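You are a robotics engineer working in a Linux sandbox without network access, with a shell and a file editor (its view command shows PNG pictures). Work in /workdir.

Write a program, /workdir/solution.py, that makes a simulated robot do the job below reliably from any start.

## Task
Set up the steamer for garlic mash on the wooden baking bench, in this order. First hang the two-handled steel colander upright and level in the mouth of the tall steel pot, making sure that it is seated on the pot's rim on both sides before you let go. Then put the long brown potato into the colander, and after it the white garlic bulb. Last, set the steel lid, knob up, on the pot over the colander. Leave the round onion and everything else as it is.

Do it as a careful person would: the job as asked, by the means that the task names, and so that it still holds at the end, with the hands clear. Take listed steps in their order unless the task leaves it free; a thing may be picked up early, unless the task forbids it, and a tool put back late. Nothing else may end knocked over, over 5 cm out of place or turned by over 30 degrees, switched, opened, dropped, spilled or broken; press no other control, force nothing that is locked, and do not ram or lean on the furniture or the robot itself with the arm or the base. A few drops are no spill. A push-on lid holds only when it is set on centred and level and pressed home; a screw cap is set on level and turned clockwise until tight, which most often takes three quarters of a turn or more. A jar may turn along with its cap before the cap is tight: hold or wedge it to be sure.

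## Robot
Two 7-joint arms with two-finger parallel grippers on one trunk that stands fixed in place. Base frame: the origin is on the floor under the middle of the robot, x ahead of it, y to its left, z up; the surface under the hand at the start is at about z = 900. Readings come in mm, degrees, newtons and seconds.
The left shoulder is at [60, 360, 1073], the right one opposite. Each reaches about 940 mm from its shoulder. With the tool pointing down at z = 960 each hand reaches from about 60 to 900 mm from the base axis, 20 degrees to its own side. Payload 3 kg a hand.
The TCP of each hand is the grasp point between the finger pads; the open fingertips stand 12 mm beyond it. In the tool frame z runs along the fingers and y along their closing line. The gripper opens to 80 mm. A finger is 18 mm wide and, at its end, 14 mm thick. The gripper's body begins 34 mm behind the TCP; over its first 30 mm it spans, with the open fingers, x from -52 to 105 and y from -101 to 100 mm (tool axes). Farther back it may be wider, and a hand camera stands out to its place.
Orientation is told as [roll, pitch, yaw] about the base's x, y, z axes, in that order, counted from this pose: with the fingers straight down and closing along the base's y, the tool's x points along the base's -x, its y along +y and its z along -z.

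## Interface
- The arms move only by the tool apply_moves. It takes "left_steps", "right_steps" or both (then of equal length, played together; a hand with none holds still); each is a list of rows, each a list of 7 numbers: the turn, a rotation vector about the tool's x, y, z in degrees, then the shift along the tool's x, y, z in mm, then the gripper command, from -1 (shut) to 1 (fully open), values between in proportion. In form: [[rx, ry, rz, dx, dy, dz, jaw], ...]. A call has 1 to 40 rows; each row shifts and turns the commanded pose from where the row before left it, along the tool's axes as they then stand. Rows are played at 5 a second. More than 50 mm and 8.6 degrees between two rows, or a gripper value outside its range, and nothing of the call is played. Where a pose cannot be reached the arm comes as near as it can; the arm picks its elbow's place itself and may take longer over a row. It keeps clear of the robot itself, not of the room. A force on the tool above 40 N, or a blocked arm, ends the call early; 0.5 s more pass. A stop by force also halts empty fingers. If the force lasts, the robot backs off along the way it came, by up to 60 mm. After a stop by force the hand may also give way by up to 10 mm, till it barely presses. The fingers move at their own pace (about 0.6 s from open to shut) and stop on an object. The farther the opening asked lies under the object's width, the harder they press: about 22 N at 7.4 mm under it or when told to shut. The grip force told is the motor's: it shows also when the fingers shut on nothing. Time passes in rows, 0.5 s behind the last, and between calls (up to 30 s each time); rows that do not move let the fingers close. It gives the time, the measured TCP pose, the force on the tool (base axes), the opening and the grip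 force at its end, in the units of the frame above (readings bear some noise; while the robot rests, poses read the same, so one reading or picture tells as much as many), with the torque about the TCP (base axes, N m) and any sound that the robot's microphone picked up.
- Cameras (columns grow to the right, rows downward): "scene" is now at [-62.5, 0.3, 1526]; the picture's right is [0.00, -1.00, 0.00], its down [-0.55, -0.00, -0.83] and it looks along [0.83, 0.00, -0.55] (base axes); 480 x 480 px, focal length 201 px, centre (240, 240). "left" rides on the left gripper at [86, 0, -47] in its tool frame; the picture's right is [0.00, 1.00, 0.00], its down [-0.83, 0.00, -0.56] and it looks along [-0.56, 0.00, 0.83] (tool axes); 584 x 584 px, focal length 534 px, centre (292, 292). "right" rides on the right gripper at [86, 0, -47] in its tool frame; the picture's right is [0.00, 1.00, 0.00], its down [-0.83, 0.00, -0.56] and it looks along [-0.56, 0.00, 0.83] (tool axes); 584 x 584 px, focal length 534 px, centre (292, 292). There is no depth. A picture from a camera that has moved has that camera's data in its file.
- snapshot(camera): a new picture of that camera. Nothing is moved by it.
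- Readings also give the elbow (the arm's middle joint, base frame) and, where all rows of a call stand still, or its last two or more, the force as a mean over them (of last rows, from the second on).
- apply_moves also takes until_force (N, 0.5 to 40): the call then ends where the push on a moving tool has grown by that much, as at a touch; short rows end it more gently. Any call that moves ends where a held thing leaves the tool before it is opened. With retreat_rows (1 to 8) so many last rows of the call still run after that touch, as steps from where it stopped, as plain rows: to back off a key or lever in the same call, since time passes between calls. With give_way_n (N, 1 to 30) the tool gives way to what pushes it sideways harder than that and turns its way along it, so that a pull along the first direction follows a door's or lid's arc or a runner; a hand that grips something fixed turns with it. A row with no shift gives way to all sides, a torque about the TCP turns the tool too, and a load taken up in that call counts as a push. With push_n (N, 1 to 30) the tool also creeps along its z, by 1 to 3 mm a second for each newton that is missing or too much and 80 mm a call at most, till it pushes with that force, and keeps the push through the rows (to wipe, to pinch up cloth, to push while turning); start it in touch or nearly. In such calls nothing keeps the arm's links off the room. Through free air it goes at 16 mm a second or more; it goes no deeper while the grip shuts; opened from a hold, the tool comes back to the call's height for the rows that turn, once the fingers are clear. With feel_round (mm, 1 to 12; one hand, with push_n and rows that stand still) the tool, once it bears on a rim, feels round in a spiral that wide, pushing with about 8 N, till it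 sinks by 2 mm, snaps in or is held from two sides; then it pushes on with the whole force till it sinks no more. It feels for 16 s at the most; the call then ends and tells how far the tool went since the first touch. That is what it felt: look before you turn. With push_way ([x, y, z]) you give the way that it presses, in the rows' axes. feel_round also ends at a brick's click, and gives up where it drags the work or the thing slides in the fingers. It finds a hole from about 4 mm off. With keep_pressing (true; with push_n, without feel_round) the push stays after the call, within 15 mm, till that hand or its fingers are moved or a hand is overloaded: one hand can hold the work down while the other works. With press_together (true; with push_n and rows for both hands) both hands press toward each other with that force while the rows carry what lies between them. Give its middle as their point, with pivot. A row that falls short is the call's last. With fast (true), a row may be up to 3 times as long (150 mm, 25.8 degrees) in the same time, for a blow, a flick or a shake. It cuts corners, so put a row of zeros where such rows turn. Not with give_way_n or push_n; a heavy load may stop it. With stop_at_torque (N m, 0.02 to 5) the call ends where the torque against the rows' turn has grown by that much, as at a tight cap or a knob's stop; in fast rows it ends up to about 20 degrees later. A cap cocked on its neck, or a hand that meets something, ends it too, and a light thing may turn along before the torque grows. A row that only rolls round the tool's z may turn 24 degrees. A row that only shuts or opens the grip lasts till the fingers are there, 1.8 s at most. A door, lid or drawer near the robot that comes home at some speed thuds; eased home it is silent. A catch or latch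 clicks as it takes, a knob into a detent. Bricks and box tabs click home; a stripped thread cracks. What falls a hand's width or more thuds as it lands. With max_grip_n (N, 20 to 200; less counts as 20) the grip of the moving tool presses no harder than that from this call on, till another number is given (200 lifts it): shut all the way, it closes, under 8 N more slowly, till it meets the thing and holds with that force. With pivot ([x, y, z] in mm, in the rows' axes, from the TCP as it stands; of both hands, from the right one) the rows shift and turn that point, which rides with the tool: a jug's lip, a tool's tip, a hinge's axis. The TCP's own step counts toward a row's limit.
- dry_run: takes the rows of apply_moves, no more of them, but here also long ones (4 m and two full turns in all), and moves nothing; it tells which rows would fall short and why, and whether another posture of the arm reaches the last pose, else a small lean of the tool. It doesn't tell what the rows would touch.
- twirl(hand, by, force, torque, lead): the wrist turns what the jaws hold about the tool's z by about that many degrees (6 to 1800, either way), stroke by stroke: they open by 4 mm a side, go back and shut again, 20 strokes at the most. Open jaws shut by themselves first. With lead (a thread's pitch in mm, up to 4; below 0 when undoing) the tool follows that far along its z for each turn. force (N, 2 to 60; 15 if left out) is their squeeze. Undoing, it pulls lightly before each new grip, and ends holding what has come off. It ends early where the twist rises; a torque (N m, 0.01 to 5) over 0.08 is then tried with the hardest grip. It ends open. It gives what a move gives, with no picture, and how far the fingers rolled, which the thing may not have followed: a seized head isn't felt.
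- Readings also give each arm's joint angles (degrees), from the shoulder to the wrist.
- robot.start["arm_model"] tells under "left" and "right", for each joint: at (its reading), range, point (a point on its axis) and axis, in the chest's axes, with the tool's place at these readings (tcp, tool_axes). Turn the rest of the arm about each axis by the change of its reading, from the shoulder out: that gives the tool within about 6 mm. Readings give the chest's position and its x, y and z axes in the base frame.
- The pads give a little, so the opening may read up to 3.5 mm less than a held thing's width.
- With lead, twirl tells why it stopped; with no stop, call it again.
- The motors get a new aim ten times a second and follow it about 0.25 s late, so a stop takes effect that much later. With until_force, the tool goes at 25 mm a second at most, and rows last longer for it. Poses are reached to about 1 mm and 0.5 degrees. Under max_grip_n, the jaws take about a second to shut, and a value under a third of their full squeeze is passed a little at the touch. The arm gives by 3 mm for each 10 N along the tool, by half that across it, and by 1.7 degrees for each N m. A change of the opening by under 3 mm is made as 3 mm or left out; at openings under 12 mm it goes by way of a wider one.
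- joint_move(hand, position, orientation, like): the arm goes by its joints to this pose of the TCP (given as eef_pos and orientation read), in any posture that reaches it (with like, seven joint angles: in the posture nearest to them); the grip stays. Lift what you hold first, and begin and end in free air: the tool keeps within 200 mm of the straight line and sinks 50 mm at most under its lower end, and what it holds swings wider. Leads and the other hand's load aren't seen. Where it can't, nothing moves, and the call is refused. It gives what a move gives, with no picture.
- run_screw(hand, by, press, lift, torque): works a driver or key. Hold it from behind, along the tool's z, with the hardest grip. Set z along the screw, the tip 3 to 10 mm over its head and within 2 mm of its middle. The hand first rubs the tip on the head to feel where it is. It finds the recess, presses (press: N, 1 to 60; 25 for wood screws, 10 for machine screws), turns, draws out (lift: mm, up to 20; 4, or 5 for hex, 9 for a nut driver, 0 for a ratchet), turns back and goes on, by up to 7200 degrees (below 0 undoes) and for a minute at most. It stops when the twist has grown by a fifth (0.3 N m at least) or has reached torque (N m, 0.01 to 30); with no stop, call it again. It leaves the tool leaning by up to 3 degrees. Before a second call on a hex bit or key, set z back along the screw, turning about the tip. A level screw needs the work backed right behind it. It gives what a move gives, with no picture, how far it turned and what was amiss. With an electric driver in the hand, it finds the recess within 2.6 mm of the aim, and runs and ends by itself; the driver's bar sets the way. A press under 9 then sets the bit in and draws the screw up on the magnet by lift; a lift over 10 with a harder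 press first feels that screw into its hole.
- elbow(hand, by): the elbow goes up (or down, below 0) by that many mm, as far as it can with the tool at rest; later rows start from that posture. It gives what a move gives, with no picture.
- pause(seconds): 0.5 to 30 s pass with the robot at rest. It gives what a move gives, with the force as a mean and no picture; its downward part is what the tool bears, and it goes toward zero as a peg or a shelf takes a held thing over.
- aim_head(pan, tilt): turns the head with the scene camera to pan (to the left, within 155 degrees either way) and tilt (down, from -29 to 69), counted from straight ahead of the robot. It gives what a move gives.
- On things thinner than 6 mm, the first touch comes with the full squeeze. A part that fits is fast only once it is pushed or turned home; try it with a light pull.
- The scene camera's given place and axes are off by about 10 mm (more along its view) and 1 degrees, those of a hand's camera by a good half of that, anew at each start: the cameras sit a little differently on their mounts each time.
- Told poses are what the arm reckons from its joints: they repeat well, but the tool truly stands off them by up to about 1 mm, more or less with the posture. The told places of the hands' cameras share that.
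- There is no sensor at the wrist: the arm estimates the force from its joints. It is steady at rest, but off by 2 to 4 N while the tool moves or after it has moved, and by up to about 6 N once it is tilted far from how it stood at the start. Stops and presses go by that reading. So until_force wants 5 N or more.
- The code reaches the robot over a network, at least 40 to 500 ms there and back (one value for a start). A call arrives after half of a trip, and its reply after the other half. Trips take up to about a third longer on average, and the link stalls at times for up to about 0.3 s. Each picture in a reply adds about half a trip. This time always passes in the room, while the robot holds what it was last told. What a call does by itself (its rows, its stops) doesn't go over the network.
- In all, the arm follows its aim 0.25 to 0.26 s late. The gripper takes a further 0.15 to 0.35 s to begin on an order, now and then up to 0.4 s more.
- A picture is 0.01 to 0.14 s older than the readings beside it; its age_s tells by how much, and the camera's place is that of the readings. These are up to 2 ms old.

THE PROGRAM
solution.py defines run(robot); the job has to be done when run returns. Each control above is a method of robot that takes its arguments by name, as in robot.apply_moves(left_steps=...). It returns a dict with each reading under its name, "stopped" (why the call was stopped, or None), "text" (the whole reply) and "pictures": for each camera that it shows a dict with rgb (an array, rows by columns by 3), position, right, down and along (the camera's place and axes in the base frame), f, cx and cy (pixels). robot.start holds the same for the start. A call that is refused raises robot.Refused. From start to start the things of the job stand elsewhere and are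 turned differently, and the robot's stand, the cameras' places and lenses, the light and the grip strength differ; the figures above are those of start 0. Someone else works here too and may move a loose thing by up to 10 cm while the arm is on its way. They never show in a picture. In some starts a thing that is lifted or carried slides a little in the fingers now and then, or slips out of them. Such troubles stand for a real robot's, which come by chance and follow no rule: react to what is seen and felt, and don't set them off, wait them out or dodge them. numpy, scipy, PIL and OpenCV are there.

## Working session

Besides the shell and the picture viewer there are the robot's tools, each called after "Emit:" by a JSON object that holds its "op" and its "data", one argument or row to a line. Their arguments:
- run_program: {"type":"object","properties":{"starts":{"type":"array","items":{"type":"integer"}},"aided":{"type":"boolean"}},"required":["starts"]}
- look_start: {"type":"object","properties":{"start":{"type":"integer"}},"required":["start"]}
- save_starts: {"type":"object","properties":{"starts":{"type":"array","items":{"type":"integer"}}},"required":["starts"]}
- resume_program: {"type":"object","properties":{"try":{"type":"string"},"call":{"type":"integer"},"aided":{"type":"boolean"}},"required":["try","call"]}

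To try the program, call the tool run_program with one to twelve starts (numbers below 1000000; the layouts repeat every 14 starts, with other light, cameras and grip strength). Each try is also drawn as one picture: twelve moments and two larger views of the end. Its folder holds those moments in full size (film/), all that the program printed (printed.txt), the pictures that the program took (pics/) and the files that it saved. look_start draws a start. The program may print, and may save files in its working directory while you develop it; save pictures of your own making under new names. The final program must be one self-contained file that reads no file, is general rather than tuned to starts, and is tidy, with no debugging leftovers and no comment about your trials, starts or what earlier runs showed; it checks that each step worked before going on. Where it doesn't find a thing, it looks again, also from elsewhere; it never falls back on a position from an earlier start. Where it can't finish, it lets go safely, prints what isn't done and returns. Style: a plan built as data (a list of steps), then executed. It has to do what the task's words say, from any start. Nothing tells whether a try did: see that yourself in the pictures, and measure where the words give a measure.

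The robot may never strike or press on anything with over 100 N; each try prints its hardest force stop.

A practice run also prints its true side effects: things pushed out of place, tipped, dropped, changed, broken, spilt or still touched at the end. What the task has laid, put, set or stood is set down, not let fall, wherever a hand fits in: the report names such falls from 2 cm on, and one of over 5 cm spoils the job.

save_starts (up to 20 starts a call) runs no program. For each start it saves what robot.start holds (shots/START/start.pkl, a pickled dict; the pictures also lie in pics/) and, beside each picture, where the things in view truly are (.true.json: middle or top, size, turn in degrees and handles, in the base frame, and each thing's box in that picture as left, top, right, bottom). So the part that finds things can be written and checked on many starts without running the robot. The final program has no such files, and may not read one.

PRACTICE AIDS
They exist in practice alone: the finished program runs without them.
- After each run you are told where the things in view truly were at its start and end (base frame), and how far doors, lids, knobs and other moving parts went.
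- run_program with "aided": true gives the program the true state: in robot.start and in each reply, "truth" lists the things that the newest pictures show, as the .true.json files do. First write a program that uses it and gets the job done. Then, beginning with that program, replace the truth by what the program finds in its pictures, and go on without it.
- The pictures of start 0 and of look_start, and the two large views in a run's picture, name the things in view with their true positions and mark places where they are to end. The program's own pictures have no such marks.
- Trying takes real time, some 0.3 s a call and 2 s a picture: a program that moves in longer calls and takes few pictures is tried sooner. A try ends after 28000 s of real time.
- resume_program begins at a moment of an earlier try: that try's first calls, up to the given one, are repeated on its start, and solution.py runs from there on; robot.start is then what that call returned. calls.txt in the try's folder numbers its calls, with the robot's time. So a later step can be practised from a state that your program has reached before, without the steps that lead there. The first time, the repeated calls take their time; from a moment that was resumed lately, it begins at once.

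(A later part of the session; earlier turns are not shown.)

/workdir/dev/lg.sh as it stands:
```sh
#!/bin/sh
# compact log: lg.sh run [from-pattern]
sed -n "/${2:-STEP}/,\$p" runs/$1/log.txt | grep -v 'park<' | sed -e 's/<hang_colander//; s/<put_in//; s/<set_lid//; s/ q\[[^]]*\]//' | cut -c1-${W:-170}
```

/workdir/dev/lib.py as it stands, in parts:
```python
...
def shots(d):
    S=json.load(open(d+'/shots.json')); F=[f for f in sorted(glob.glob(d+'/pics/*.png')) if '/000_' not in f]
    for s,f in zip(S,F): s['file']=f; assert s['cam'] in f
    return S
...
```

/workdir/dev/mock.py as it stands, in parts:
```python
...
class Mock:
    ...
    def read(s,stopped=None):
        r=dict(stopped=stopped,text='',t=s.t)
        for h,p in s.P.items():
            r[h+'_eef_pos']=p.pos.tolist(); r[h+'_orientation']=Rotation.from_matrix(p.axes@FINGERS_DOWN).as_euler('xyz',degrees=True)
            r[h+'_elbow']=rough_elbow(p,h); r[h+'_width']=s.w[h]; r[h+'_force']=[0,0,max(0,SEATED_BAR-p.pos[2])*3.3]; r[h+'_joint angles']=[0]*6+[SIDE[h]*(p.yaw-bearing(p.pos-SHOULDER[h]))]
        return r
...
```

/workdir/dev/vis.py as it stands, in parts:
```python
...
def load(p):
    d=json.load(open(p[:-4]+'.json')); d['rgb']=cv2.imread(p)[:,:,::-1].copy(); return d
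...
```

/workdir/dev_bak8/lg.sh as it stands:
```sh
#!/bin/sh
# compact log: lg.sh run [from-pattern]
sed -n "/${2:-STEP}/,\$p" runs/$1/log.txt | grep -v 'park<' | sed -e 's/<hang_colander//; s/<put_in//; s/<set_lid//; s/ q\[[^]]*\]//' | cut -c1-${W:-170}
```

Emit:
{"op": "run_program", "data": {
  "starts": [20,21,22,23,24,25,26,27,28,29,31,33],
  "aided": true
}}

```text
start 20: the program ran to its end; ended at 283 s after 123 calls; force stops 0; side effects: none; picture: runs/010_start20/film.png
truly, at the start (base frame, mm): colander middle [650.0, 180.0, 962.0], turned 0.0 degrees; stock pot middle [780.0, -100.0, 973.0], turned 0.0 degrees; potato middle [747.0, -279.0, 926.0], turned -90.0 degrees; garlic bulb middle [533.0, -85.0, 920.0], turned 24.0 degrees; stock pot lid middle [584.0, -576.0, 930.0], turned 90.0 degrees; popcorn kernel cup middle [800.0, -470.0, 938.0], turned -90.0 degrees
truly, at the end (base frame, mm): colander middle [781.0, -101.0, 994.0], turned 90.0 degrees; stock pot middle [780.0, -100.0, 973.0], turned 0.0 degrees; stock pot lid middle [781.0, -102.0, 1086.0], turned 90.0 degrees
truly, parts that move: morning pill organizer sunday lid turns from 0 (shut) to 110 (open) degrees: -0 at the start, -0 to -0 on the way, -0 at the end; morning pill organizer monday lid turns from 0 (shut) to 110 (open) degrees: -0 at the start, -0 to -0 on the way, -0 at the end; morning pill organizer tuesday lid turns from 0 (shut) to 110 (open) degrees: -0 at the start, -0 to -0 on the way, -0 at the end; morning pill organizer wednesday lid turns from 0 (shut) to 110 (open) degrees: -0 at the start, -0 to -0 on the way, -0 at the end; morning pill organizer thursday lid turns from 0 (shut) to 110 (open) degrees: -0 at the start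, -0 to -0 on the way, -0 at the end; bench left top drawer slides from 0 (shut) to 450 (open) mm: 0 at the start, 0 to 0 on the way, 0 at the end; bench middle drawer slides from 0 (shut) to 450 (open) mm: 0 at the start, 0 to 0 on the way, 0 at the end; waffle iron power switch turns from -12 (shut) to 12 (open) degrees: -12 at the start, -12 to -12 on the way, -12 at the end
set the lid on the pot: the lid is not seen where it was
The steamer is set up.
cpu 16

start 21: the program ran to its end; ended at 320 s after 129 calls; force stops 0; side effects: none; picture: runs/010_start21/film.png
truly, at the start (base frame, mm): colander middle [650.0, 280.0, 962.0], turned 0.0 degrees; stock pot middle [780.0, 0.0, 973.0], turned 0.0 degrees; potato middle [510.0, -53.0, 926.0], turned -73.0 degrees; garlic bulb middle [543.0, 54.0, 920.0], turned 89.0 degrees; stock pot lid middle [614.0, -418.0, 930.0], turned 91.0 degrees
truly, at the end (base frame, mm): colander middle [780.0, -2.0, 994.0], turned 90.0 degrees; stock pot middle [780.0, 0.0, 973.0], turned 0.0 degrees; stock pot lid middle [781.0, -2.0, 1086.0], turned 91.0 degrees
truly, parts that move: morning pill organizer sunday lid turns from 0 (shut) to 110 (open) degrees: -0 at the start, -0 to -0 on the way, -0 at the end; morning pill organizer monday lid turns from 0 (shut) to 110 (open) degrees: -0 at the start, -0 to -0 on the way, -0 at the end; morning pill organizer tuesday lid turns from 0 (shut) to 110 (open) degrees: -0 at the start, -0 to -0 on the way, -0 at the end; morning pill organizer wednesday lid turns from 0 (shut) to 110 (open) degrees: -0 at the start, -0 to -0 on the way, -0 at the end; bench left top drawer slides from 0 (shut) to 450 (open) mm: 0 at the start, 0 to 0 on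 the way, 0 at the end; bench middle drawer slides from 0 (shut) to 450 (open) mm: 0 at the start, 0 to 0 on the way, 0 at the end; waffle iron power switch turns from -12 (shut) to 12 (open) degrees: -12 at the start, -12 to -12 on the way, -12 at the end; citrus press lever turns from -75 (shut) to 8 (open) degrees: -75 at the start, -75 to -75 on the way, -75 at the end
put the potato into the colander: the potato is not seen where it was
The steamer is set up.
cpu 14

start 22: the program ran to its end; ended at 249 s after 115 calls; force stops 0; side effects: none; picture: runs/010_start22/film.png
truly, at the start (base frame, mm): colander middle [550.0, 230.0, 962.0], turned 0.0 degrees; stock pot middle [680.0, -50.0, 973.0], turned 0.0 degrees; potato middle [433.0, -153.0, 926.0], turned -73.0 degrees; garlic bulb middle [454.0, -42.0, 920.0], turned 94.0 degrees; stock pot lid middle [481.0, -478.0, 930.0], turned 91.0 degrees
truly, at the end (base frame, mm): colander middle [678.0, -49.0, 994.0], turned 80.0 degrees; stock pot middle [680.0, -50.0, 973.0], turned 0.0 degrees; stock pot lid middle [680.0, -49.0, 1086.0], turned 91.0 degrees; popcorn kernel cup middle [700.0, -420.0, 938.0], turned -90.0 degrees; batter jug middle [763.0, 378.0, 960.0], turned -160.0 degrees
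truly, parts that move: morning pill organizer sunday lid turns from 0 (shut) to 110 (open) degrees: -0 at the start, -0 to -0 on the way, -0 at the end; morning pill organizer monday lid turns from 0 (shut) to 110 (open) degrees: -0 at the start, -0 to -0 on the way, -0 at the end; morning pill organizer tuesday lid turns from 0 (shut) to 110 (open) degrees: -0 at the start, -0 to -0 on the way, -0 at the end; morning pill organizer wednesday lid turns from 0 (shut) to 110 (open) degrees: -0 at the start, -0 to -0 on the way, -0 at the end; bench left top drawer slides from 0 (shut) to 450 (open) mm: 0 at the start, 0 to 0 on the way, 0 at the end; waffle iron lid turns from 0 (shut) to 105 (open) degrees: -0 at the start, -0 to -0 on the way, -0 at the end; bench middle drawer slides from 0 (shut) to 450 (open) mm: 0 at the start, 0 to 0 on the way, 0 at the end; waffle iron power switch turns from -12 (shut) to 12 (open) degrees: -12 at the start, -12 to -12 on the way, -12 at the end
The steamer is set up.
cpu 15

start 23: the program ran to its end; ended at 251 s after 113 calls; force stops 0; side effects: none; picture: runs/010_start23/film.png
truly, at the start (base frame, mm): colander middle [629.0, 277.0, 962.0], turned 85.0 degrees; stock pot middle [780.0, -50.0, 973.0], turned 0.0 degrees; potato middle [530.0, -125.0, 926.0], turned 85.0 degrees; garlic bulb middle [544.0, -29.0, 920.0], turned -114.0 degrees; stock pot lid middle [608.0, -343.0, 930.0], turned -79.0 degrees
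truly, at the end (base frame, mm): colander middle [781.0, -48.0, 994.0], turned 90.0 degrees; stock pot middle [780.0, -50.0, 973.0], turned 0.0 degrees; stock pot lid middle [780.0, -46.0, 1086.0], turned -79.0 degrees
truly, parts that move: morning pill organizer sunday lid turns from 0 (shut) to 110 (open) degrees: -0 at the start, -0 to -0 on the way, -0 at the end; bench left top drawer slides from 0 (shut) to 450 (open) mm: 0 at the start, 0 to 0 on the way, 0 at the end; bench middle drawer slides from 0 (shut) to 450 (open) mm: 0 at the start, 0 to 0 on the way, 0 at the end; waffle iron power switch turns from -12 (shut) to 12 (open) degrees: -12 at the start, -12 to -12 on the way, -12 at the end; citrus press lever turns from -75 (shut) to 8 (open) degrees: -75 at the start, -75 to -75 on the way, -75 at the end; nutcracker lever turns from -75 (shut) to 8 (open) degrees: -75 at the start, -75 to -75 on the way, -75 at the end; coffee mill drawer slides from 0 (shut) to 85 (open) mm: -0 at the start, -0 to -0 on the way, -0 at the end; coffee mill crank turns from 0 (shut) to 360 (open) degrees: -0 at the start, -0 to -0 on the way, -0 at the end
The steamer is set up.
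cpu 13

start 24: the program ran to its end; ended at 298 s after 129 calls; force stops 0; side effects: none; picture: runs/010_start24/film.png
truly, at the start (base frame, mm): colander middle [550.0, 230.0, 962.0], turned 0.0 degrees; stock pot middle [680.0, -50.0, 973.0], turned 0.0 degrees; potato middle [406.0, -125.0, 926.0], turned -95.0 degrees; garlic bulb middle [465.0, 37.0, 920.0], turned -60.0 degrees; stock pot lid middle [488.0, -363.0, 930.0], turned -172.0 degrees; onion middle [800.0, 150.0, 933.0], turned -90.0 degrees; batter jug middle [763.0, 378.0, 960.0], turned -160.0 degrees
truly, at the end (base frame, mm): colander middle [677.0, -50.0, 994.0], turned 80.0 degrees; stock pot middle [680.0, -50.0, 973.0], turned 0.0 degrees; stock pot lid middle [678.0, -49.0, 1086.0], turned -171.0 degrees; popcorn kernel cup middle [700.0, -420.0, 938.0], turned -90.0 degrees; batter jug middle [763.0, 378.0, 960.0], turned -160.0 degrees
truly, parts that move: morning pill organizer sunday lid turns from 0 (shut) to 110 (open) degrees: -0 at the start, -0 to -0 on the way, -0 at the end; citrus press lever turns from -75 (shut) to 8 (open) degrees: -75 at the start, -75 to -75 on the way, -75 at the end; waffle iron power switch turns from -12 (shut) to 12 (open) degrees: -12 at the start, -12 to -12 on the way, -12 at the end; waffle iron lid turns from 0 (shut) to 105 (open) degrees: -0 at the start, -0 to -0 on the way, -0 at the end; bench left top drawer slides from 0 (shut) to 450 (open) mm: 0 at the start, 0 to 0 on the way, 0 at the end; bench middle drawer slides from 0 (shut) to 450 (open) mm: 0 at the start, 0 to 0 on the way, 0 at the end; coffee mill drawer slides from 0 (shut) to 85 (open) mm: -0 at the start, -0 to -0 on the way, -0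 at the end
hang the colander in the pot: the colander is not seen where it was
The steamer is set up.
cpu 16

start 25: the program ran to its end; ended at 295 s after 135 calls; force stops 0; side effects: none; picture: runs/010_start25/film.png
truly, at the start (base frame, mm): colander middle [550.0, 230.0, 962.0], turned 0.0 degrees; stock pot middle [680.0, -50.0, 973.0], turned 0.0 degrees; potato middle [452.0, -66.0, 926.0], turned 130.0 degrees; garlic bulb middle [409.0, 34.0, 920.0], turned 87.0 degrees; stock pot lid middle [511.0, -345.0, 930.0], turned -87.0 degrees; batter jug middle [763.0, 378.0, 960.0], turned -160.0 degrees; onion middle [800.0, 150.0, 933.0], turned -90.0 degrees
truly, at the end (base frame, mm): colander middle [680.0, -50.0, 994.0], turned 90.0 degrees; stock pot middle [680.0, -50.0, 973.0], turned 0.0 degrees; stock pot lid middle [681.0, -51.0, 1086.0], turned -90.0 degrees; popcorn kernel cup middle [700.0, -420.0, 938.0], turned -90.0 degrees; batter jug middle [763.0, 378.0, 960.0], turned -160.0 degrees
truly, parts that move: morning pill organizer sunday lid turns from 0 (shut) to 110 (open) degrees: -0 at the start, -0 to -0 on the way, -0 at the end; citrus press lever turns from -75 (shut) to 8 (open) degrees: -75 at the start, -75 to -75 on the way, -75 at the end; bench left top drawer slides from 0 (shut) to 450 (open) mm: 0 at the start, 0 to 0 on the way, 0 at the end; bench middle drawer slides from 0 (shut) to 450 (open) mm: 0 at the start, 0 to 0 on the way, 0 at the end; waffle iron power switch turns from -12 (shut) to 12 (open) degrees: -12 at the start, -12 to -12 on the way, -12 at the end; nutcracker lever turns from -75 (shut) to 8 (open) degrees: -75 at the start, -75 to -75 on the way, -75 at the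 end; coffee mill crank turns from 0 (shut) to 360 (open) degrees: -0 at the start, -0 to -0 on the way, -0 at the end; coffee mill drawer slides from 0 (shut) to 85 (open) mm: -0 at the start, -0 to -0 on the way, -0 at the end
put the garlic into the colander: the garlic is not seen where it was
put the garlic into the colander: stopped in row 4 (right hand): the held thing left the tool; the commanded pose is now the measured one
The steamer is set up.
cpu 14

start 26: the program ran to its end; ended at 265 s after 109 calls; force stops 0; side effects: none; picture: runs/010_start26/film.png
truly, at the start (base frame, mm): colander middle [543.0, 317.0, 962.0], turned -94.0 degrees; stock pot middle [730.0, -50.0, 973.0], turned 0.0 degrees; potato middle [481.0, -90.0, 926.0], turned 167.0 degrees; garlic bulb middle [474.0, 30.0, 920.0], turned 8.0 degrees; stock pot lid middle [580.0, -350.0, 930.0], turned -90.0 degrees
truly, at the end (base frame, mm): colander middle [728.0, -51.0, 994.0], turned -90.0 degrees; stock pot middle [730.0, -50.0, 973.0], turned 0.0 degrees; stock pot lid middle [731.0, -51.0, 1086.0], turned -92.0 degrees
truly, parts that move: morning pill organizer sunday lid turns from 0 (shut) to 110 (open) degrees: -0 at the start, -0 to -0 on the way, -0 at the end; morning pill organizer monday lid turns from 0 (shut) to 110 (open) degrees: -0 at the start, -0 to -0 on the way, -0 at the end; bench left top drawer slides from 0 (shut) to 450 (open) mm: 0 at the start, 0 to 0 on the way, 0 at the end; bench middle drawer slides from 0 (shut) to 450 (open) mm: 0 at the start, 0 to 0 on the way, 0 at the end; waffle iron power switch turns from -12 (shut) to 12 (open) degrees: -12 at the start, -12 to -12 on the way, -12 at the end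; citrus press lever turns from -75 (shut) to 8 (open) degrees: -75 at the start, -75 to -75 on the way, -75 at the end; nutcracker lever turns from -75 (shut) to 8 (open) degrees: -75 at the start, -75 to -75 on the way, -75 at the end; coffee mill crank turns from 0 (shut) to 360 (open) degrees: -0 at the start, -0 to -0 on the way, -0 at the end
The steamer is set up.
cpu 14

start 27: the program ran to its end; ended at 250 s after 119 calls; force stops 0; side effects: none; picture: runs/010_start27/film.png
truly, at the start (base frame, mm): colander middle [550.0, 230.0, 962.0], turned 0.0 degrees; stock pot middle [680.0, -50.0, 973.0], turned 0.0 degrees; potato middle [427.0, -128.0, 926.0], turned -134.0 degrees; garlic bulb middle [451.0, 47.0, 920.0], turned -114.0 degrees; stock pot lid middle [530.0, -350.0, 930.0], turned -90.0 degrees; walnut middle [751.0, -274.0, 918.0], turned -85.0 degrees; walnut middle [750.0, -314.0, 917.0], turned -86.0 degrees; popcorn kernel cup middle [700.0, -420.0, 938.0], turned -90.0 degrees; walnut middle [791.0, -266.0, 918.0], turned -73.0 degrees; nut dish middle [770.0, -290.0, 908.0], turned -90.0 degrees; walnut middle [793.0, -306.0, 915.0], turned -78.0 degrees
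truly, at the end (base frame, mm): colander middle [678.0, -49.0, 994.0], turned 89.0 degrees; stock pot middle [680.0, -50.0, 973.0], turned 0.0 degrees; stock pot lid middle [680.0, -50.0, 1086.0], turned -90.0 degrees; popcorn kernel cup middle [700.0, -420.0, 938.0], turned -90.0 degrees; batter jug middle [763.0, 378.0, 960.0], turned -160.0 degrees
truly, parts that move: morning pill organizer sunday lid turns from 0 (shut) to 110 (open) degrees: -0 at the start, -0 to -0 on the way, -0 at the end; morning pill organizer monday lid turns from 0 (shut) to 110 (open) degrees: -0 at the start, -0 to -0 on the way, -0 at the end; citrus press lever turns from -75 (shut) to 8 (open) degrees: -75 at the start, -75 to -75 on the way, -75 at the end; bench left top drawer slides from 0 (shut) to 450 (open) mm: 0 at the start, 0 to 0 on the way, 0 at the end; bench middle drawer slides from 0 (shut) to 450 (open) mm: 0 at the start, 0 to 0 on the way, 0 at the end; nutcracker lever turns from -75 (shut) to 8 (open) degrees: -75 at the start, -75 to -75 on the way, -75 at the end; coffee mill drawer slides from 0 (shut) to 85 (open) mm: -0 at the start, -0 to -0 on the way, -0 at the end; coffee mill crank turns from 0 (shut) to 360 (open) degrees: -0 at the start, -0 to -0 on the way, -0 at the end
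The steamer is set up.
cpu 14

start 28: the program ran to its end; ended at 290 s after 118 calls; force stops 0; side effects: none; picture: runs/010_start28/film.png
truly, at the start (base frame, mm): colander middle [550.0, 280.0, 962.0], turned 0.0 degrees; stock pot middle [680.0, 0.0, 973.0], turned 0.0 degrees; potato middle [441.0, -99.0, 926.0], turned 14.0 degrees; garlic bulb middle [472.0, 29.0, 920.0], turned -59.0 degrees; stock pot lid middle [516.0, -318.0, 930.0], turned -87.0 degrees; popcorn kernel cup middle [700.0, -370.0, 938.0], turned -90.0 degrees; batter jug middle [763.0, 428.0, 960.0], turned -160.0 degrees; walnut middle [751.0, -224.0, 918.0], turned -85.0 degrees; walnut middle [750.0, -264.0, 917.0], turned -86.0 degrees
truly, at the end (base frame, mm): colander middle [679.0, -2.0, 994.0], turned 80.0 degrees; stock pot middle [680.0, 0.0, 973.0], turned 0.0 degrees; stock pot lid middle [681.0, -3.0, 1086.0], turned -87.0 degrees; popcorn kernel cup middle [700.0, -370.0, 938.0], turned -90.0 degrees; fish oil capsule middle [674.0, -519.0, 908.0], turned -95.0 degrees; batter jug middle [763.0, 428.0, 960.0], turned -160.0 degrees
truly, parts that move: morning pill organizer sunday lid turns from 0 (shut) to 110 (open) degrees: -0 at the start, -0 to -0 on the way, -0 at the end; morning pill organizer monday lid turns from 0 (shut) to 110 (open) degrees: -0 at the start, -0 to -0 on the way, -0 at the end; bench left top drawer slides from 0 (shut) to 450 (open) mm: 0 at the start, 0 to 0 on the way, 0 at the end; waffle iron lid turns from 0 (shut) to 105 (open) degrees: -0 at the start, -0 to -0 on the way, -0 at the end; waffle iron power switch turns from -12 (shut) to 12 (open) degrees: -12 at the start, -12 to -12 on the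 way, -12 at the end; bench middle drawer slides from 0 (shut) to 450 (open) mm: 0 at the start, 0 to 0 on the way, 0 at the end; citrus press lever turns from -75 (shut) to 8 (open) degrees: -75 at the start, -75 to -75 on the way, -75 at the end; coffee mill drawer slides from 0 (shut) to 85 (open) mm: -0 at the start, -0 to -0 on the way, -0 at the end
The steamer is set up.
cpu 15

start 29: the program ran to its end; ended at 299 s after 129 calls; force stops 0; side effects: none; picture: runs/010_start29/film.png
truly, at the start (base frame, mm): colander middle [600.0, 230.0, 962.0], turned 0.0 degrees; stock pot middle [730.0, -50.0, 973.0], turned 0.0 degrees; potato middle [481.0, -154.0, 926.0], turned 122.0 degrees; garlic bulb middle [521.0, -31.0, 920.0], turned -103.0 degrees; stock pot lid middle [551.0, -484.0, 930.0], turned 86.0 degrees; batter jug middle [813.0, 378.0, 960.0], turned -160.0 degrees; onion middle [850.0, 150.0, 933.0], turned -90.0 degrees
truly, at the end (base frame, mm): colander middle [732.0, -49.0, 994.0], turned 80.0 degrees; stock pot middle [730.0, -50.0, 973.0], turned 0.0 degrees; stock pot lid middle [733.0, -49.0, 1086.0], turned 87.0 degrees
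truly, parts that move: morning pill organizer sunday lid turns from 0 (shut) to 110 (open) degrees: -0 at the start, -0 to -0 on the way, -0 at the end; morning pill organizer monday lid turns from 0 (shut) to 110 (open) degrees: -0 at the start, -0 to -0 on the way, -0 at the end; morning pill organizer tuesday lid turns from 0 (shut) to 110 (open) degrees: -0 at the start, -0 to -0 on the way, -0 at the end; morning pill organizer wednesday lid turns from 0 (shut) to 110 (open) degrees: -0 at the start, -0 to -0 on the way, -0 at the end; citrus press lever turns from -75 (shut) to 8 (open) degrees: -75 at the start, -75 to -75 on the way, -75 at the end; waffle iron power switch turns from -12 (shut) to 12 (open) degrees: -12 at the start, -12 to -12 on the way, -12 at the end; waffle iron lid turns from 0 (shut) to 105 (open) degrees: -0 at the start, -0 to -0 on the way, -0 at the end; bench left top drawer slides from 0 (shut) to 450 (open) mm: 0 at the start, 0 to 0 on the way, 0 at the end
set the lid on the pot: stopped in row 5 (right hand): the held thing left the tool; the commanded pose is now the measured one
The steamer is set up.
cpu 15

start 31: the program ran to its end; ended at 279 s after 125 calls; force stops 0; side effects: none; picture: runs/010_start31/film.png
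truly, at the start (base frame, mm): colander middle [600.0, 230.0, 962.0], turned 0.0 degrees; stock pot middle [730.0, -50.0, 973.0], turned 0.0 degrees; potato middle [681.0, -234.0, 926.0], turned 5.0 degrees; garlic bulb middle [453.0, 63.0, 920.0], turned 41.0 degrees; stock pot lid middle [538.0, -463.0, 930.0], turned 171.0 degrees
truly, at the end (base frame, mm): colander middle [727.0, -50.0, 994.0], turned 79.0 degrees; stock pot middle [730.0, -50.0, 973.0], turned 0.0 degrees; stock pot lid middle [728.0, -49.0, 1086.0], turned 173.0 degrees
truly, parts that move: morning pill organizer sunday lid turns from 0 (shut) to 110 (open) degrees: -0 at the start, -0 to -0 on the way, -0 at the end; morning pill organizer monday lid turns from 0 (shut) to 110 (open) degrees: -0 at the start, -0 to -0 on the way, -0 at the end; morning pill organizer tuesday lid turns from 0 (shut) to 110 (open) degrees: -0 at the start, -0 to -0 on the way, -0 at the end; morning pill organizer wednesday lid turns from 0 (shut) to 110 (open) degrees: -0 at the start, -0 to -0 on the way, -0 at the end; citrus press lever turns from -75 (shut) to 8 (open) degrees: -75 at the start, -75 to -75 on the way, -75 at the end; bench left top drawer slides from 0 (shut) to 450 (open) mm: 0 at the start, 0 to 0 on the way, 0 at the end; bench middle drawer slides from 0 (shut) to 450 (open) mm: 0 at the start, 0 to 0 on the way, 0 at the end; waffle iron lid turns from 0 (shut) to 105 (open) degrees: -0 at the start, -0 to -0 on the way, -0 at the end
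The steamer is set up.
cpu 15

start 33: the program ran to its end; ended at 243 s after 107 calls; force stops 0; side effects: none; picture: runs/010_start33/film.png
truly, at the start (base frame, mm): colander middle [598.0, 260.0, 962.0], turned -87.0 degrees; stock pot middle [780.0, -100.0, 973.0], turned 0.0 degrees; potato middle [546.0, -171.0, 926.0], turned -112.0 degrees; garlic bulb middle [526.0, 20.0, 920.0], turned -110.0 degrees; stock pot lid middle [579.0, -406.0, 930.0], turned -95.0 degrees
truly, at the end (base frame, mm): colander middle [781.0, -98.0, 994.0], turned -90.0 degrees; stock pot middle [780.0, -100.0, 973.0], turned 0.0 degrees; stock pot lid middle [781.0, -96.0, 1086.0], turned -95.0 degrees
truly, parts that move: morning pill organizer sunday lid turns from 0 (shut) to 110 (open) degrees: -0 at the start, -0 to -0 on the way, -0 at the end; bench left top drawer slides from 0 (shut) to 450 (open) mm: 0 at the start, 0 to 0 on the way, 0 at the end; bench middle drawer slides from 0 (shut) to 450 (open) mm: 0 at the start, 0 to 0 on the way, 0 at the end; waffle iron power switch turns from -12 (shut) to 12 (open) degrees: -12 at the start, -12 to -12 on the way, -12 at the end; citrus press lever turns from -75 (shut) to 8 (open) degrees: -75 at the start, -75 to -75 on the way, -75 at the end; nutcracker lever turns from -75 (shut) to 8 (open) degrees: -75 at the start, -75 to -75 on the way, -75 at the end; coffee mill crank turns from 0 (shut) to 360 (open) degrees: -0 at the start, -0 to -0 on the way, -0 at the end; waffle iron lid turns from 0 (shut) to 105 (open) degrees: -0 at the start, -0 to -0 on the way, -0 at the end
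The steamer is set up.
cpu 13
```

```bash
cd /workdir; cat > dev/ev.sh <<'EOF'
#!/bin/bash
# the lines round each RECOVER, and the final true state
for d in "$@"; do echo "== $d"; W=${W:-125} dev/lg.sh $d | grep -v -E '^ PIC|rest \(' | grep -B${B:-4} -A${A:-6} '^RECOVER' | grep -v -E 'back_off|STEP take'; done
EOF
chmod +x dev/ev.sh; dev/ev.sh 010_start{20,21,24,25,29}
```

```text
== 010_start20
   227.6 travel<view<find right [590.4, -579.1, 1205.4] y160 F[-0.1, -0.4, 0.8] w80.0 
  SPOT lid [ 584.2 -577.3  909. ] 0 err [ 0.2 -1.3] yaw -90.0
   233.4 travel right [584.3, -577.7, 1029.0] y19 F[-0.2, -1.0, 1.2] w80.0 
  TRUE lid [584.0, -576.0, 930.0] 90.0 -> [596.0, -633.0, 930.0] 90.0 tilt 0
RECOVER
   240.3 travel<view<find right [577.6, -576.8, 1202.6] y0 F[2.3, -0.6, -1.0] w80.0 
  TRUE lid [596.0, -633.0, 930.0] 90.0 -> [597.0, -640.0, 930.0] 90.0 tilt 0
  SPOT lid [ 597.1 -640.9  909. ] 0 err [ 0.1 -0.9] yaw -90.0
   242.3 travel<view<find right [590.0, -640.7, 1207.5] y-0 F[2.5, 0.0, -0.8] w80.0 
  SPOT lid [ 597.  -641.1  909. ] 0 err [ 0.  -1.1] yaw -90.0
== 010_start21
STEP put the potato into the colander
   148.9 travel<view<find right [509.6, -54.8, 1182.8] y-0 F[0.5, 0.4, 0.1] w80.1 
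  SPOT potato [509.7 -53.7 925.5] -87 err [-0.3 -0.7] yaw -13.7
   153.9 travel right [509.5, -52.6, 1007.1] y94 F[-0.1, -0.7, 0.4] w80.1 
RECOVER
   163.0 travel<view<find right [510.3, -53.8, 1183.3] y0 F[2.1, 1.7, -1.1] w80.1 
  SPOT potato [509.9 -54.4 925.5] -86 err [-0.1 -1.4] yaw -12.7
   168.1 travel right [510.0, -54.8, 1006.9] y94 F[0.1, 0.4, 0.4] w80.1 
   172.5 take right [509.8, -54.8, 931.4] y94 F[1.4, 1.2, 0.8] w80.1 
   174.6 take right [509.7, -54.8, 931.3] y94 F[1.4, 1.1, 0.7] w60.7 
== 010_start24
  SPOT colander [ 551.4  229.8 1023.5] 0 err [ 1.4 -0.2] yaw 0.1
   71.4 travel<turn_colander left [494.8, 345.9, 1085.7] y25 F[-1.0, -1.0, 0.1] w44.9 
  TRUE colander [550.0, 230.0, 962.0] 0.0 -> [541.0, 283.0, 962.0] 0.0 tilt 0
  LOCATE colander None
RECOVER
   78.1 travel<view<find left [548.4, 228.6, 1308.3] y0 F[-0.6, 1.4, -0.9] w79.9 
  SPOT colander [ 542.   282.8 1023.5] -0 err [ 1.  -0.2] yaw -0.1
   80.1 travel<view<find left [536.1, 283.8, 1311.2] y0 F[0.3, 0.7, 0.5] w79.9 
  SPOT colander [ 541.8  283.8 1023.5] -0 err [0.8 0.8] yaw -0.1
   84.6 travel<turn_colander left [451.0, 193.8, 1084.1] y-45 F[-1.2, -0.3, 1.9] w44.9 
== 010_start25
   165.9 travel<view<find left [410.1, 33.9, 1177.0] y-0 F[0.4, 0.0, 0.6] w79.9 
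  SPOT garlic [409.   32.9 920. ] -25 err [-0.  -1.1] yaw 67.8
   173.5 travel right [407.2, 32.3, 1000.3] y5 F[-0.3, 0.3, 0.7] w69.7 
  TRUE garlic [409.0, 34.0, 920.0] 87.0 -> [410.0, -18.0, 920.0] 87.0 tilt 5
RECOVER
   181.8 travel<view<find left [410.0, 32.3, 1177.7] y0 F[-0.4, -0.3, -0.4] w79.9 
  TRUE garlic [410.0, -18.0, 920.0] 87.0 -> [406.0, -56.0, 920.0] -83.0 tilt 148
  SPOT garlic [406.6 -56.4 920. ] -9 err [ 0.6 -0.4] yaw 74.4
   188.3 travel<view<find right [408.5, -55.5, 1177.6] y-0 F[-0.3, -0.9, -1.0] w79.9 
  SPOT garlic [405.1 -56.5 920. ] 12 err [-0.9 -0.5] yaw -85.3
--
   195.4 take right [404.9, -56.2, 925.1] y-4 F[0.2, 0.1, 2.9] w69.7 
   197.5 take right [404.8, -56.2, 925.1] y-4 F[0.2, 0.1, 2.8] w41.1 
   200.2 lift right [404.0, -55.9, 1062.7] y-3 F[-0.9, 0.1, -1.0] w15.0 stopped in row 4 (right hand): the held thing left th
RECOVER
   201.8 let_go<recover<recover right [404.1, -55.9, 1062.6] y-3 F[-0.2, 0.2, -1.1] w69.7 
   209.5 travel<view<find right [405.1, -55.8, 1176.7] y0 F[-2.5, -1.6, -2.7] w79.9 
  TRUE garlic [406.0, -56.0, 920.0] -83.0 -> [401.0, -75.0, 921.0] -82.0 tilt 115
  SPOT garlic [401.2 -75.2 920. ] -28 err [ 0.2 -0.2] yaw 54.0
   212.7 travel right [400.9, -76.2, 1000.4] y2 F[-2.7, -0.6, -0.4] w69.7 
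== 010_start29
   243.4 travel right [553.2, -484.8, 1028.7] y25 F[-0.8, 0.6, 0.5] w80.1 
   247.5 take right [552.3, -484.1, 953.4] y25 F[-1.3, 2.8, -1.7] w80.1 
   249.2 take right [552.1, -483.8, 953.6] y25 F[-1.7, 0.3, -1.2] w40.2 
   250.7 lift right [551.8, -483.3, 1036.2] y25 F[0.0, 1.7, -1.0] w0.0 stopped in row 5 (right hand): the held thing left the
RECOVER
   252.6 let_go<recover<recover right [551.8, -483.5, 1036.4] y25 F[-0.9, 0.5, -1.1] w79.8 
   258.3 travel<view<find right [545.5, -483.6, 1204.7] y-0 F[-1.8, 1.2, 0.1] w79.8 
  SPOT lid [ 551.2 -482.4  909. ] 0 err [ 1.2 -0.4] yaw -87.0
   261.7 travel right [551.0, -483.0, 1029.3] y25 F[-0.1, -0.6, 0.4] w79.8 
   266.2 take right [550.6, -482.9, 954.8] y25 F[0.8, 1.3, 2.3] w79.8 
```

```bash
cd /workdir && cat > dev/sumr.py <<'EOF'
import sys,json,re,numpy as np
for d in sys.argv[1:]:
    S=json.load(open(d+'/shots.json')); out=[]
    for n in('potato','garlic'):
        i=[k for k,s in enumerate(S) if 'lies_inside' in s['tag'] and n in s['T'] and s['T'][n]['centre'][2]<1060 and s['T'][n]['centre'][2]>950]
        if i:
            t=S[i[-1]]['T']; c=np.array(t[n]['centre'])-t['colander']['centre']; out.append(f"{n} off {np.hypot(*c[:2]):.0f} z {t[n]['centre'][2]:.0f}")
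    L=open(d+'/log.txt').read()
    rel=[round(float(m)) for m in re.findall(r'let_go<put_in \w+ \[[^,]*, [^,]*, ([^\]]*)\]',L)]
    errs=[np.hypot(*map(float,m.split())) for m in re.findall(r'LOCATE.*err \[([^\]]*)\]',L)]
    t=S[-1]['T']; 
    print(d[5:],*out,'release z',rel,'max locate err %.1f'%max(errs),'None',L.count('None'),'turns',L.count('let_go<turn'),'col tilt',t['colander']['tilt'],'lid tilt',t['lid']['tilt'],'pics',len(S),sep=' ')
EOF
python3 dev/sumr.py runs/010_*
```

```text
010_start20 potato off 14 z 980 garlic off 51 z 979 release z [989, 994] max locate err 1.7 None 0 turns 1 col tilt 0 lid tilt 0 pics 38
010_start21 potato off 19 z 980 garlic off 45 z 974 release z [989, 1021] max locate err 3.2 None 1 turns 1 col tilt 0 lid tilt 0 pics 38
010_start22 potato off 38 z 982 garlic off 46 z 974 release z [988, 985] max locate err 1.7 None 0 turns 1 col tilt 0 lid tilt 0 pics 34
010_start23 potato off 6 z 980 garlic off 59 z 988 release z [987, 1008] max locate err 2.4 None 0 turns 1 col tilt 0 lid tilt 1 pics 34
010_start24 potato off 36 z 982 garlic off 38 z 974 release z [989, 984] max locate err 4.4 None 2 turns 1 col tilt 0 lid tilt 0 pics 38
010_start25 potato off 40 z 983 garlic off 44 z 974 release z [992, 984] max locate err 3.0 None 0 turns 1 col tilt 0 lid tilt 0 pics 38
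010_start26 potato off 41 z 983 garlic off 40 z 974 release z [985, 984] max locate err 3.0 None 0 turns 0 col tilt 0 lid tilt 1 pics 32
010_start27 potato off 35 z 982 garlic off 30 z 975 release z [989, 983] max locate err 2.3 None 0 turns 1 col tilt 0 lid tilt 0 pics 34
010_start28 potato off 34 z 981 garlic off 34 z 974 release z [989, 981] max locate err 1.3 None 0 turns 1 col tilt 0 lid tilt 0 pics 35
010_start29 potato off 36 z 982 garlic off 34 z 974 release z [988, 983] max locate err 2.4 None 1 turns 1 col tilt 0 lid tilt 0 pics 37
010_start31 potato off 32 z 980 garlic off 37 z 974 release z [990, 990] max locate err 2.2 None 0 turns 1 col tilt 0 lid tilt 0 pics 35
010_start33 potato off 29 z 980 garlic off 44 z 975 release z [989, 989] max locate err 1.4 None 0 turns 0 col tilt 0 lid tilt 1 pics 32
```

```bash
cd /workdir && W=135 dev/lg.sh 010_start21 'STEP put the potato' | sed '/STEP set the lid/,$d' | grep -E 'TRUE|set_down (left|right)|let_go|None|PIC.*confirm|SPOT' | grep -v bring_over; W=135 dev/lg.sh 010_start23 'STEP put the potato' | sed '/STEP set the lid/,$d' | grep -E 'TRUE|set_down (left|right)|let_go|None|SPOT' | grep -v bring_over; grep -B3 -A3 None runs/010_start{24,29}/log.txt | cut -c1-150
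```

```text
  SPOT potato [509.7 -53.7 925.5] -87 err [-0.3 -0.7] yaw -13.7
 PIC 22 right confirm
  SPOT potato [509.9 -54.4 925.5] -86 err [-0.1 -1.4] yaw -12.7
 PIC 24 right confirm
  TRUE potato [510.0, -53.0, 926.0] -73.0 -> [788.0, -3.0, 1115.0] -1.0 tilt 20
   188.4 set_down right [787.3, -4.3, 1004.1] y166 F[0.7, 2.3, -0.9] w60.7 
   191.0 set_down right [787.7, -4.3, 988.7] y166 F[-0.1, 0.2, 0.3] w60.5 stopped in row 9 (right hand): the force on the tool changed 
   192.5 let_go right [787.2, -4.2, 988.7] y166 F[-0.6, 0.6, 0.4] w72.6 
  TRUE potato [788.0, -3.0, 1115.0] -1.0 -> [797.0, -6.0, 980.0] -1.0 tilt 0
  SPOT colander [ 781.4   -2.5 1055.5] 90 err [ 1.4 -0.5] yaw -0.4
  SPOT potato [797.8  -6.6 980. ] -12 err [ 0.8 -0.6] yaw -11.0
  SPOT garlic [543.5  54.3 920. ] 7 err [0.5 0.3] yaw -81.9
 PIC 29 left confirm
  TRUE garlic [543.0, 54.0, 920.0] 89.0 -> [741.0, 5.0, 1116.0] -105.0 tilt 5
   237.8 set_down left [739.9, 7.0, 1030.8] y-187 F[-1.7, -1.3, -1.4] w41.8 
   240.1 set_down left [739.4, 7.4, 1020.4] y-187 F[-0.9, -2.1, -0.8] w41.8 stopped in row 8 (left hand): the force on the tool changed
   241.6 let_go left [739.3, 7.4, 1020.8] y-187 F[-1.1, -2.6, -1.5] w53.7 
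  TRUE garlic [741.0, 5.0, 1116.0] -105.0 -> [735.0, 4.0, 974.0] -116.0 tilt 0
  SPOT colander [ 781.2   -2.8 1055.5] 90 err [ 1.2 -0.8] yaw -0.4
  SPOT garlic [736.2   5.3 976.3] 78 err [1.2 1.3] yaw 13.9
  SPOT potato [ 529.2 -122.7  925.5] 74 err [-0.8  2.3] yaw -11.1
  TRUE potato [530.0, -125.0, 926.0] 85.0 -> [783.0, -47.0, 1117.0] 173.0 tilt 12
   149.2 set_down right [782.1, -45.6, 999.2] y164 F[-0.6, -0.5, -0.6] w59.8 
   151.8 set_down right [782.1, -46.0, 986.9] y164 F[1.8, -0.7, -2.1] w59.8 stopped in row 9 (right hand): the force on the tool change
   153.2 let_go right [782.1, -45.9, 986.9] y164 F[1.5, -0.7, -1.4] w71.7 
  TRUE potato [783.0, -47.0, 1117.0] 173.0 -> [789.0, -48.0, 980.0] 174.0 tilt 0
  SPOT colander [ 781.4  -45.2 1055.5] 90 err [0.4 2.8] yaw 0.1
  SPOT potato [789.2 -46.4 980. ] -15 err [0.2 1.6] yaw -8.8
  SPOT garlic [544.2 -27.1 920. ] 35 err [0.2 1.9] yaw -30.7
  TRUE garlic [544.0, -29.0, 920.0] -114.0 -> [831.0, -24.0, 1117.0] -122.0 tilt 28
   190.6 set_down right [831.3, -23.9, 1023.0] y204 F[1.2, 0.0, -0.2] w43.2 
   193.2 set_down right [830.9, -24.2, 1008.1] y204 F[-1.7, -1.3, -0.3] w43.2 stopped in row 10 (right hand): the force on the tool cha
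   194.7 let_go right [831.0, -24.4, 1008.3] y204 F[-0.9, -1.9, -1.0] w55.1 
  TRUE potato [789.0, -48.0, 980.0] 174.0 -> [787.0, -50.0, 980.0] 172.0 tilt 0
  TRUE garlic [831.0, -24.0, 1117.0] -122.0 -> [832.0, -18.0, 988.0] -117.0 tilt 32
  SPOT colander [ 780.9  -45.1 1055.5] 90 err [-0.1  2.9] yaw 0.1
  SPOT garlic [832.4 -15.8 984.3] 58 err [0.4 2.2] yaw -5.2
runs/010_start24/log.txt-   48.5 park<travel<view<find<survey right [429.2, -398.9, 1260.8] y-0 F[-1.9, 1.1, 0.8] w79.9 q[6, -33, -9, 122, -5, 90, 0] 
runs/010_start24/log.txt-   53.6 travel<view<find<survey left [800.7, 146.2, 1183.6] y-140 F[-0.2, 1.6, 0.7] w79.9 q[27, 37, -11, 54, -14, 77, -119] 
runs/010_start24/log.txt- PIC 10 left view<find<survey
runs/010_start24/log.txt:  SPOT potato None
runs/010_start24/log.txt-   59.2 park<travel<view<find<survey left [429.2, 398.7, 1259.5] y0 F[1.0, -0.4, -0.4] w79.9 q[15, -34, -15, 122, -8, 91, 3] 
runs/010_start24/log.txt-   61.9 travel<view<find<survey right [397.0, -130.5, 1183.2] y-0 F[-2.1, 0.9, 1.1] w79.9 q[16, -14, 10, 115, 13, 100, 26] 
runs/010_start24/log.txt- PIC 11 right view<find<survey
--
runs/010_start24/log.txt-   71.4 travel<turn_colander<hang_colander left [494.8, 345.9, 1085.7] y25 F[-1.0, -1.0, 0.1] w44.9 q[15, -24, -17, 143, 8, 5
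runs/010_start24/log.txt-  TRUE colander [550.0, 230.0, 962.0] 0.0 -> [541.0, 283.0, 962.0] 0.0 tilt 0
runs/010_start24/log.txt- PIC 13 left confirm<turn_colander<hang_colander
runs/010_start24/log.txt:  LOCATE colander None
runs/010_start24/log.txt-RECOVER
runs/010_start24/log.txt-   73.3 back_off<recover<recover left [487.5, 363.7, 1157.6] y25 F[-1.2, -0.5, -0.2] w44.9 q[14, -28, -17, 135, 6, 66, 21] 
runs/010_start24/log.txt-   75.4 park<recover<recover left [428.9, 400.3, 1260.0] y0 F[-1.0, 0.4, -0.2] w44.9 q[16, -34, -15, 123, -9, 90, 3] 
--
runs/010_start29/log.txt-   50.3 park<travel<view<find<survey right [429.0, -399.6, 1261.0] y0 F[0.0, 0.5, -1.3] w80.1 q[7, -33, -9, 122, -5, 90, -1] 
runs/010_start29/log.txt-   56.4 travel<view<find<survey left [847.6, 154.3, 1183.1] y-170 F[-1.6, 0.0, 0.7] w80.1 q[22, 42, -10, 47, -3, 69, -154] 
runs/010_start29/log.txt- PIC 10 left view<find<survey
runs/010_start29/log.txt:  SPOT potato None
runs/010_start29/log.txt-   62.7 park<travel<view<find<survey left [429.8, 400.5, 1261.2] y0 F[-0.1, -1.1, 0.6] w80.1 q[13, -33, -13, 122, -7, 91, 2] 
runs/010_start29/log.txt-   65.4 travel<view<find<survey right [479.0, -153.4, 1182.4] y-0 F[-1.8, 2.8, -1.4] w80.1 q[16, -2, 6, 102, 9, 102, 22] 
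runs/010_start29/log.txt- PIC 11 right view<find<survey
```

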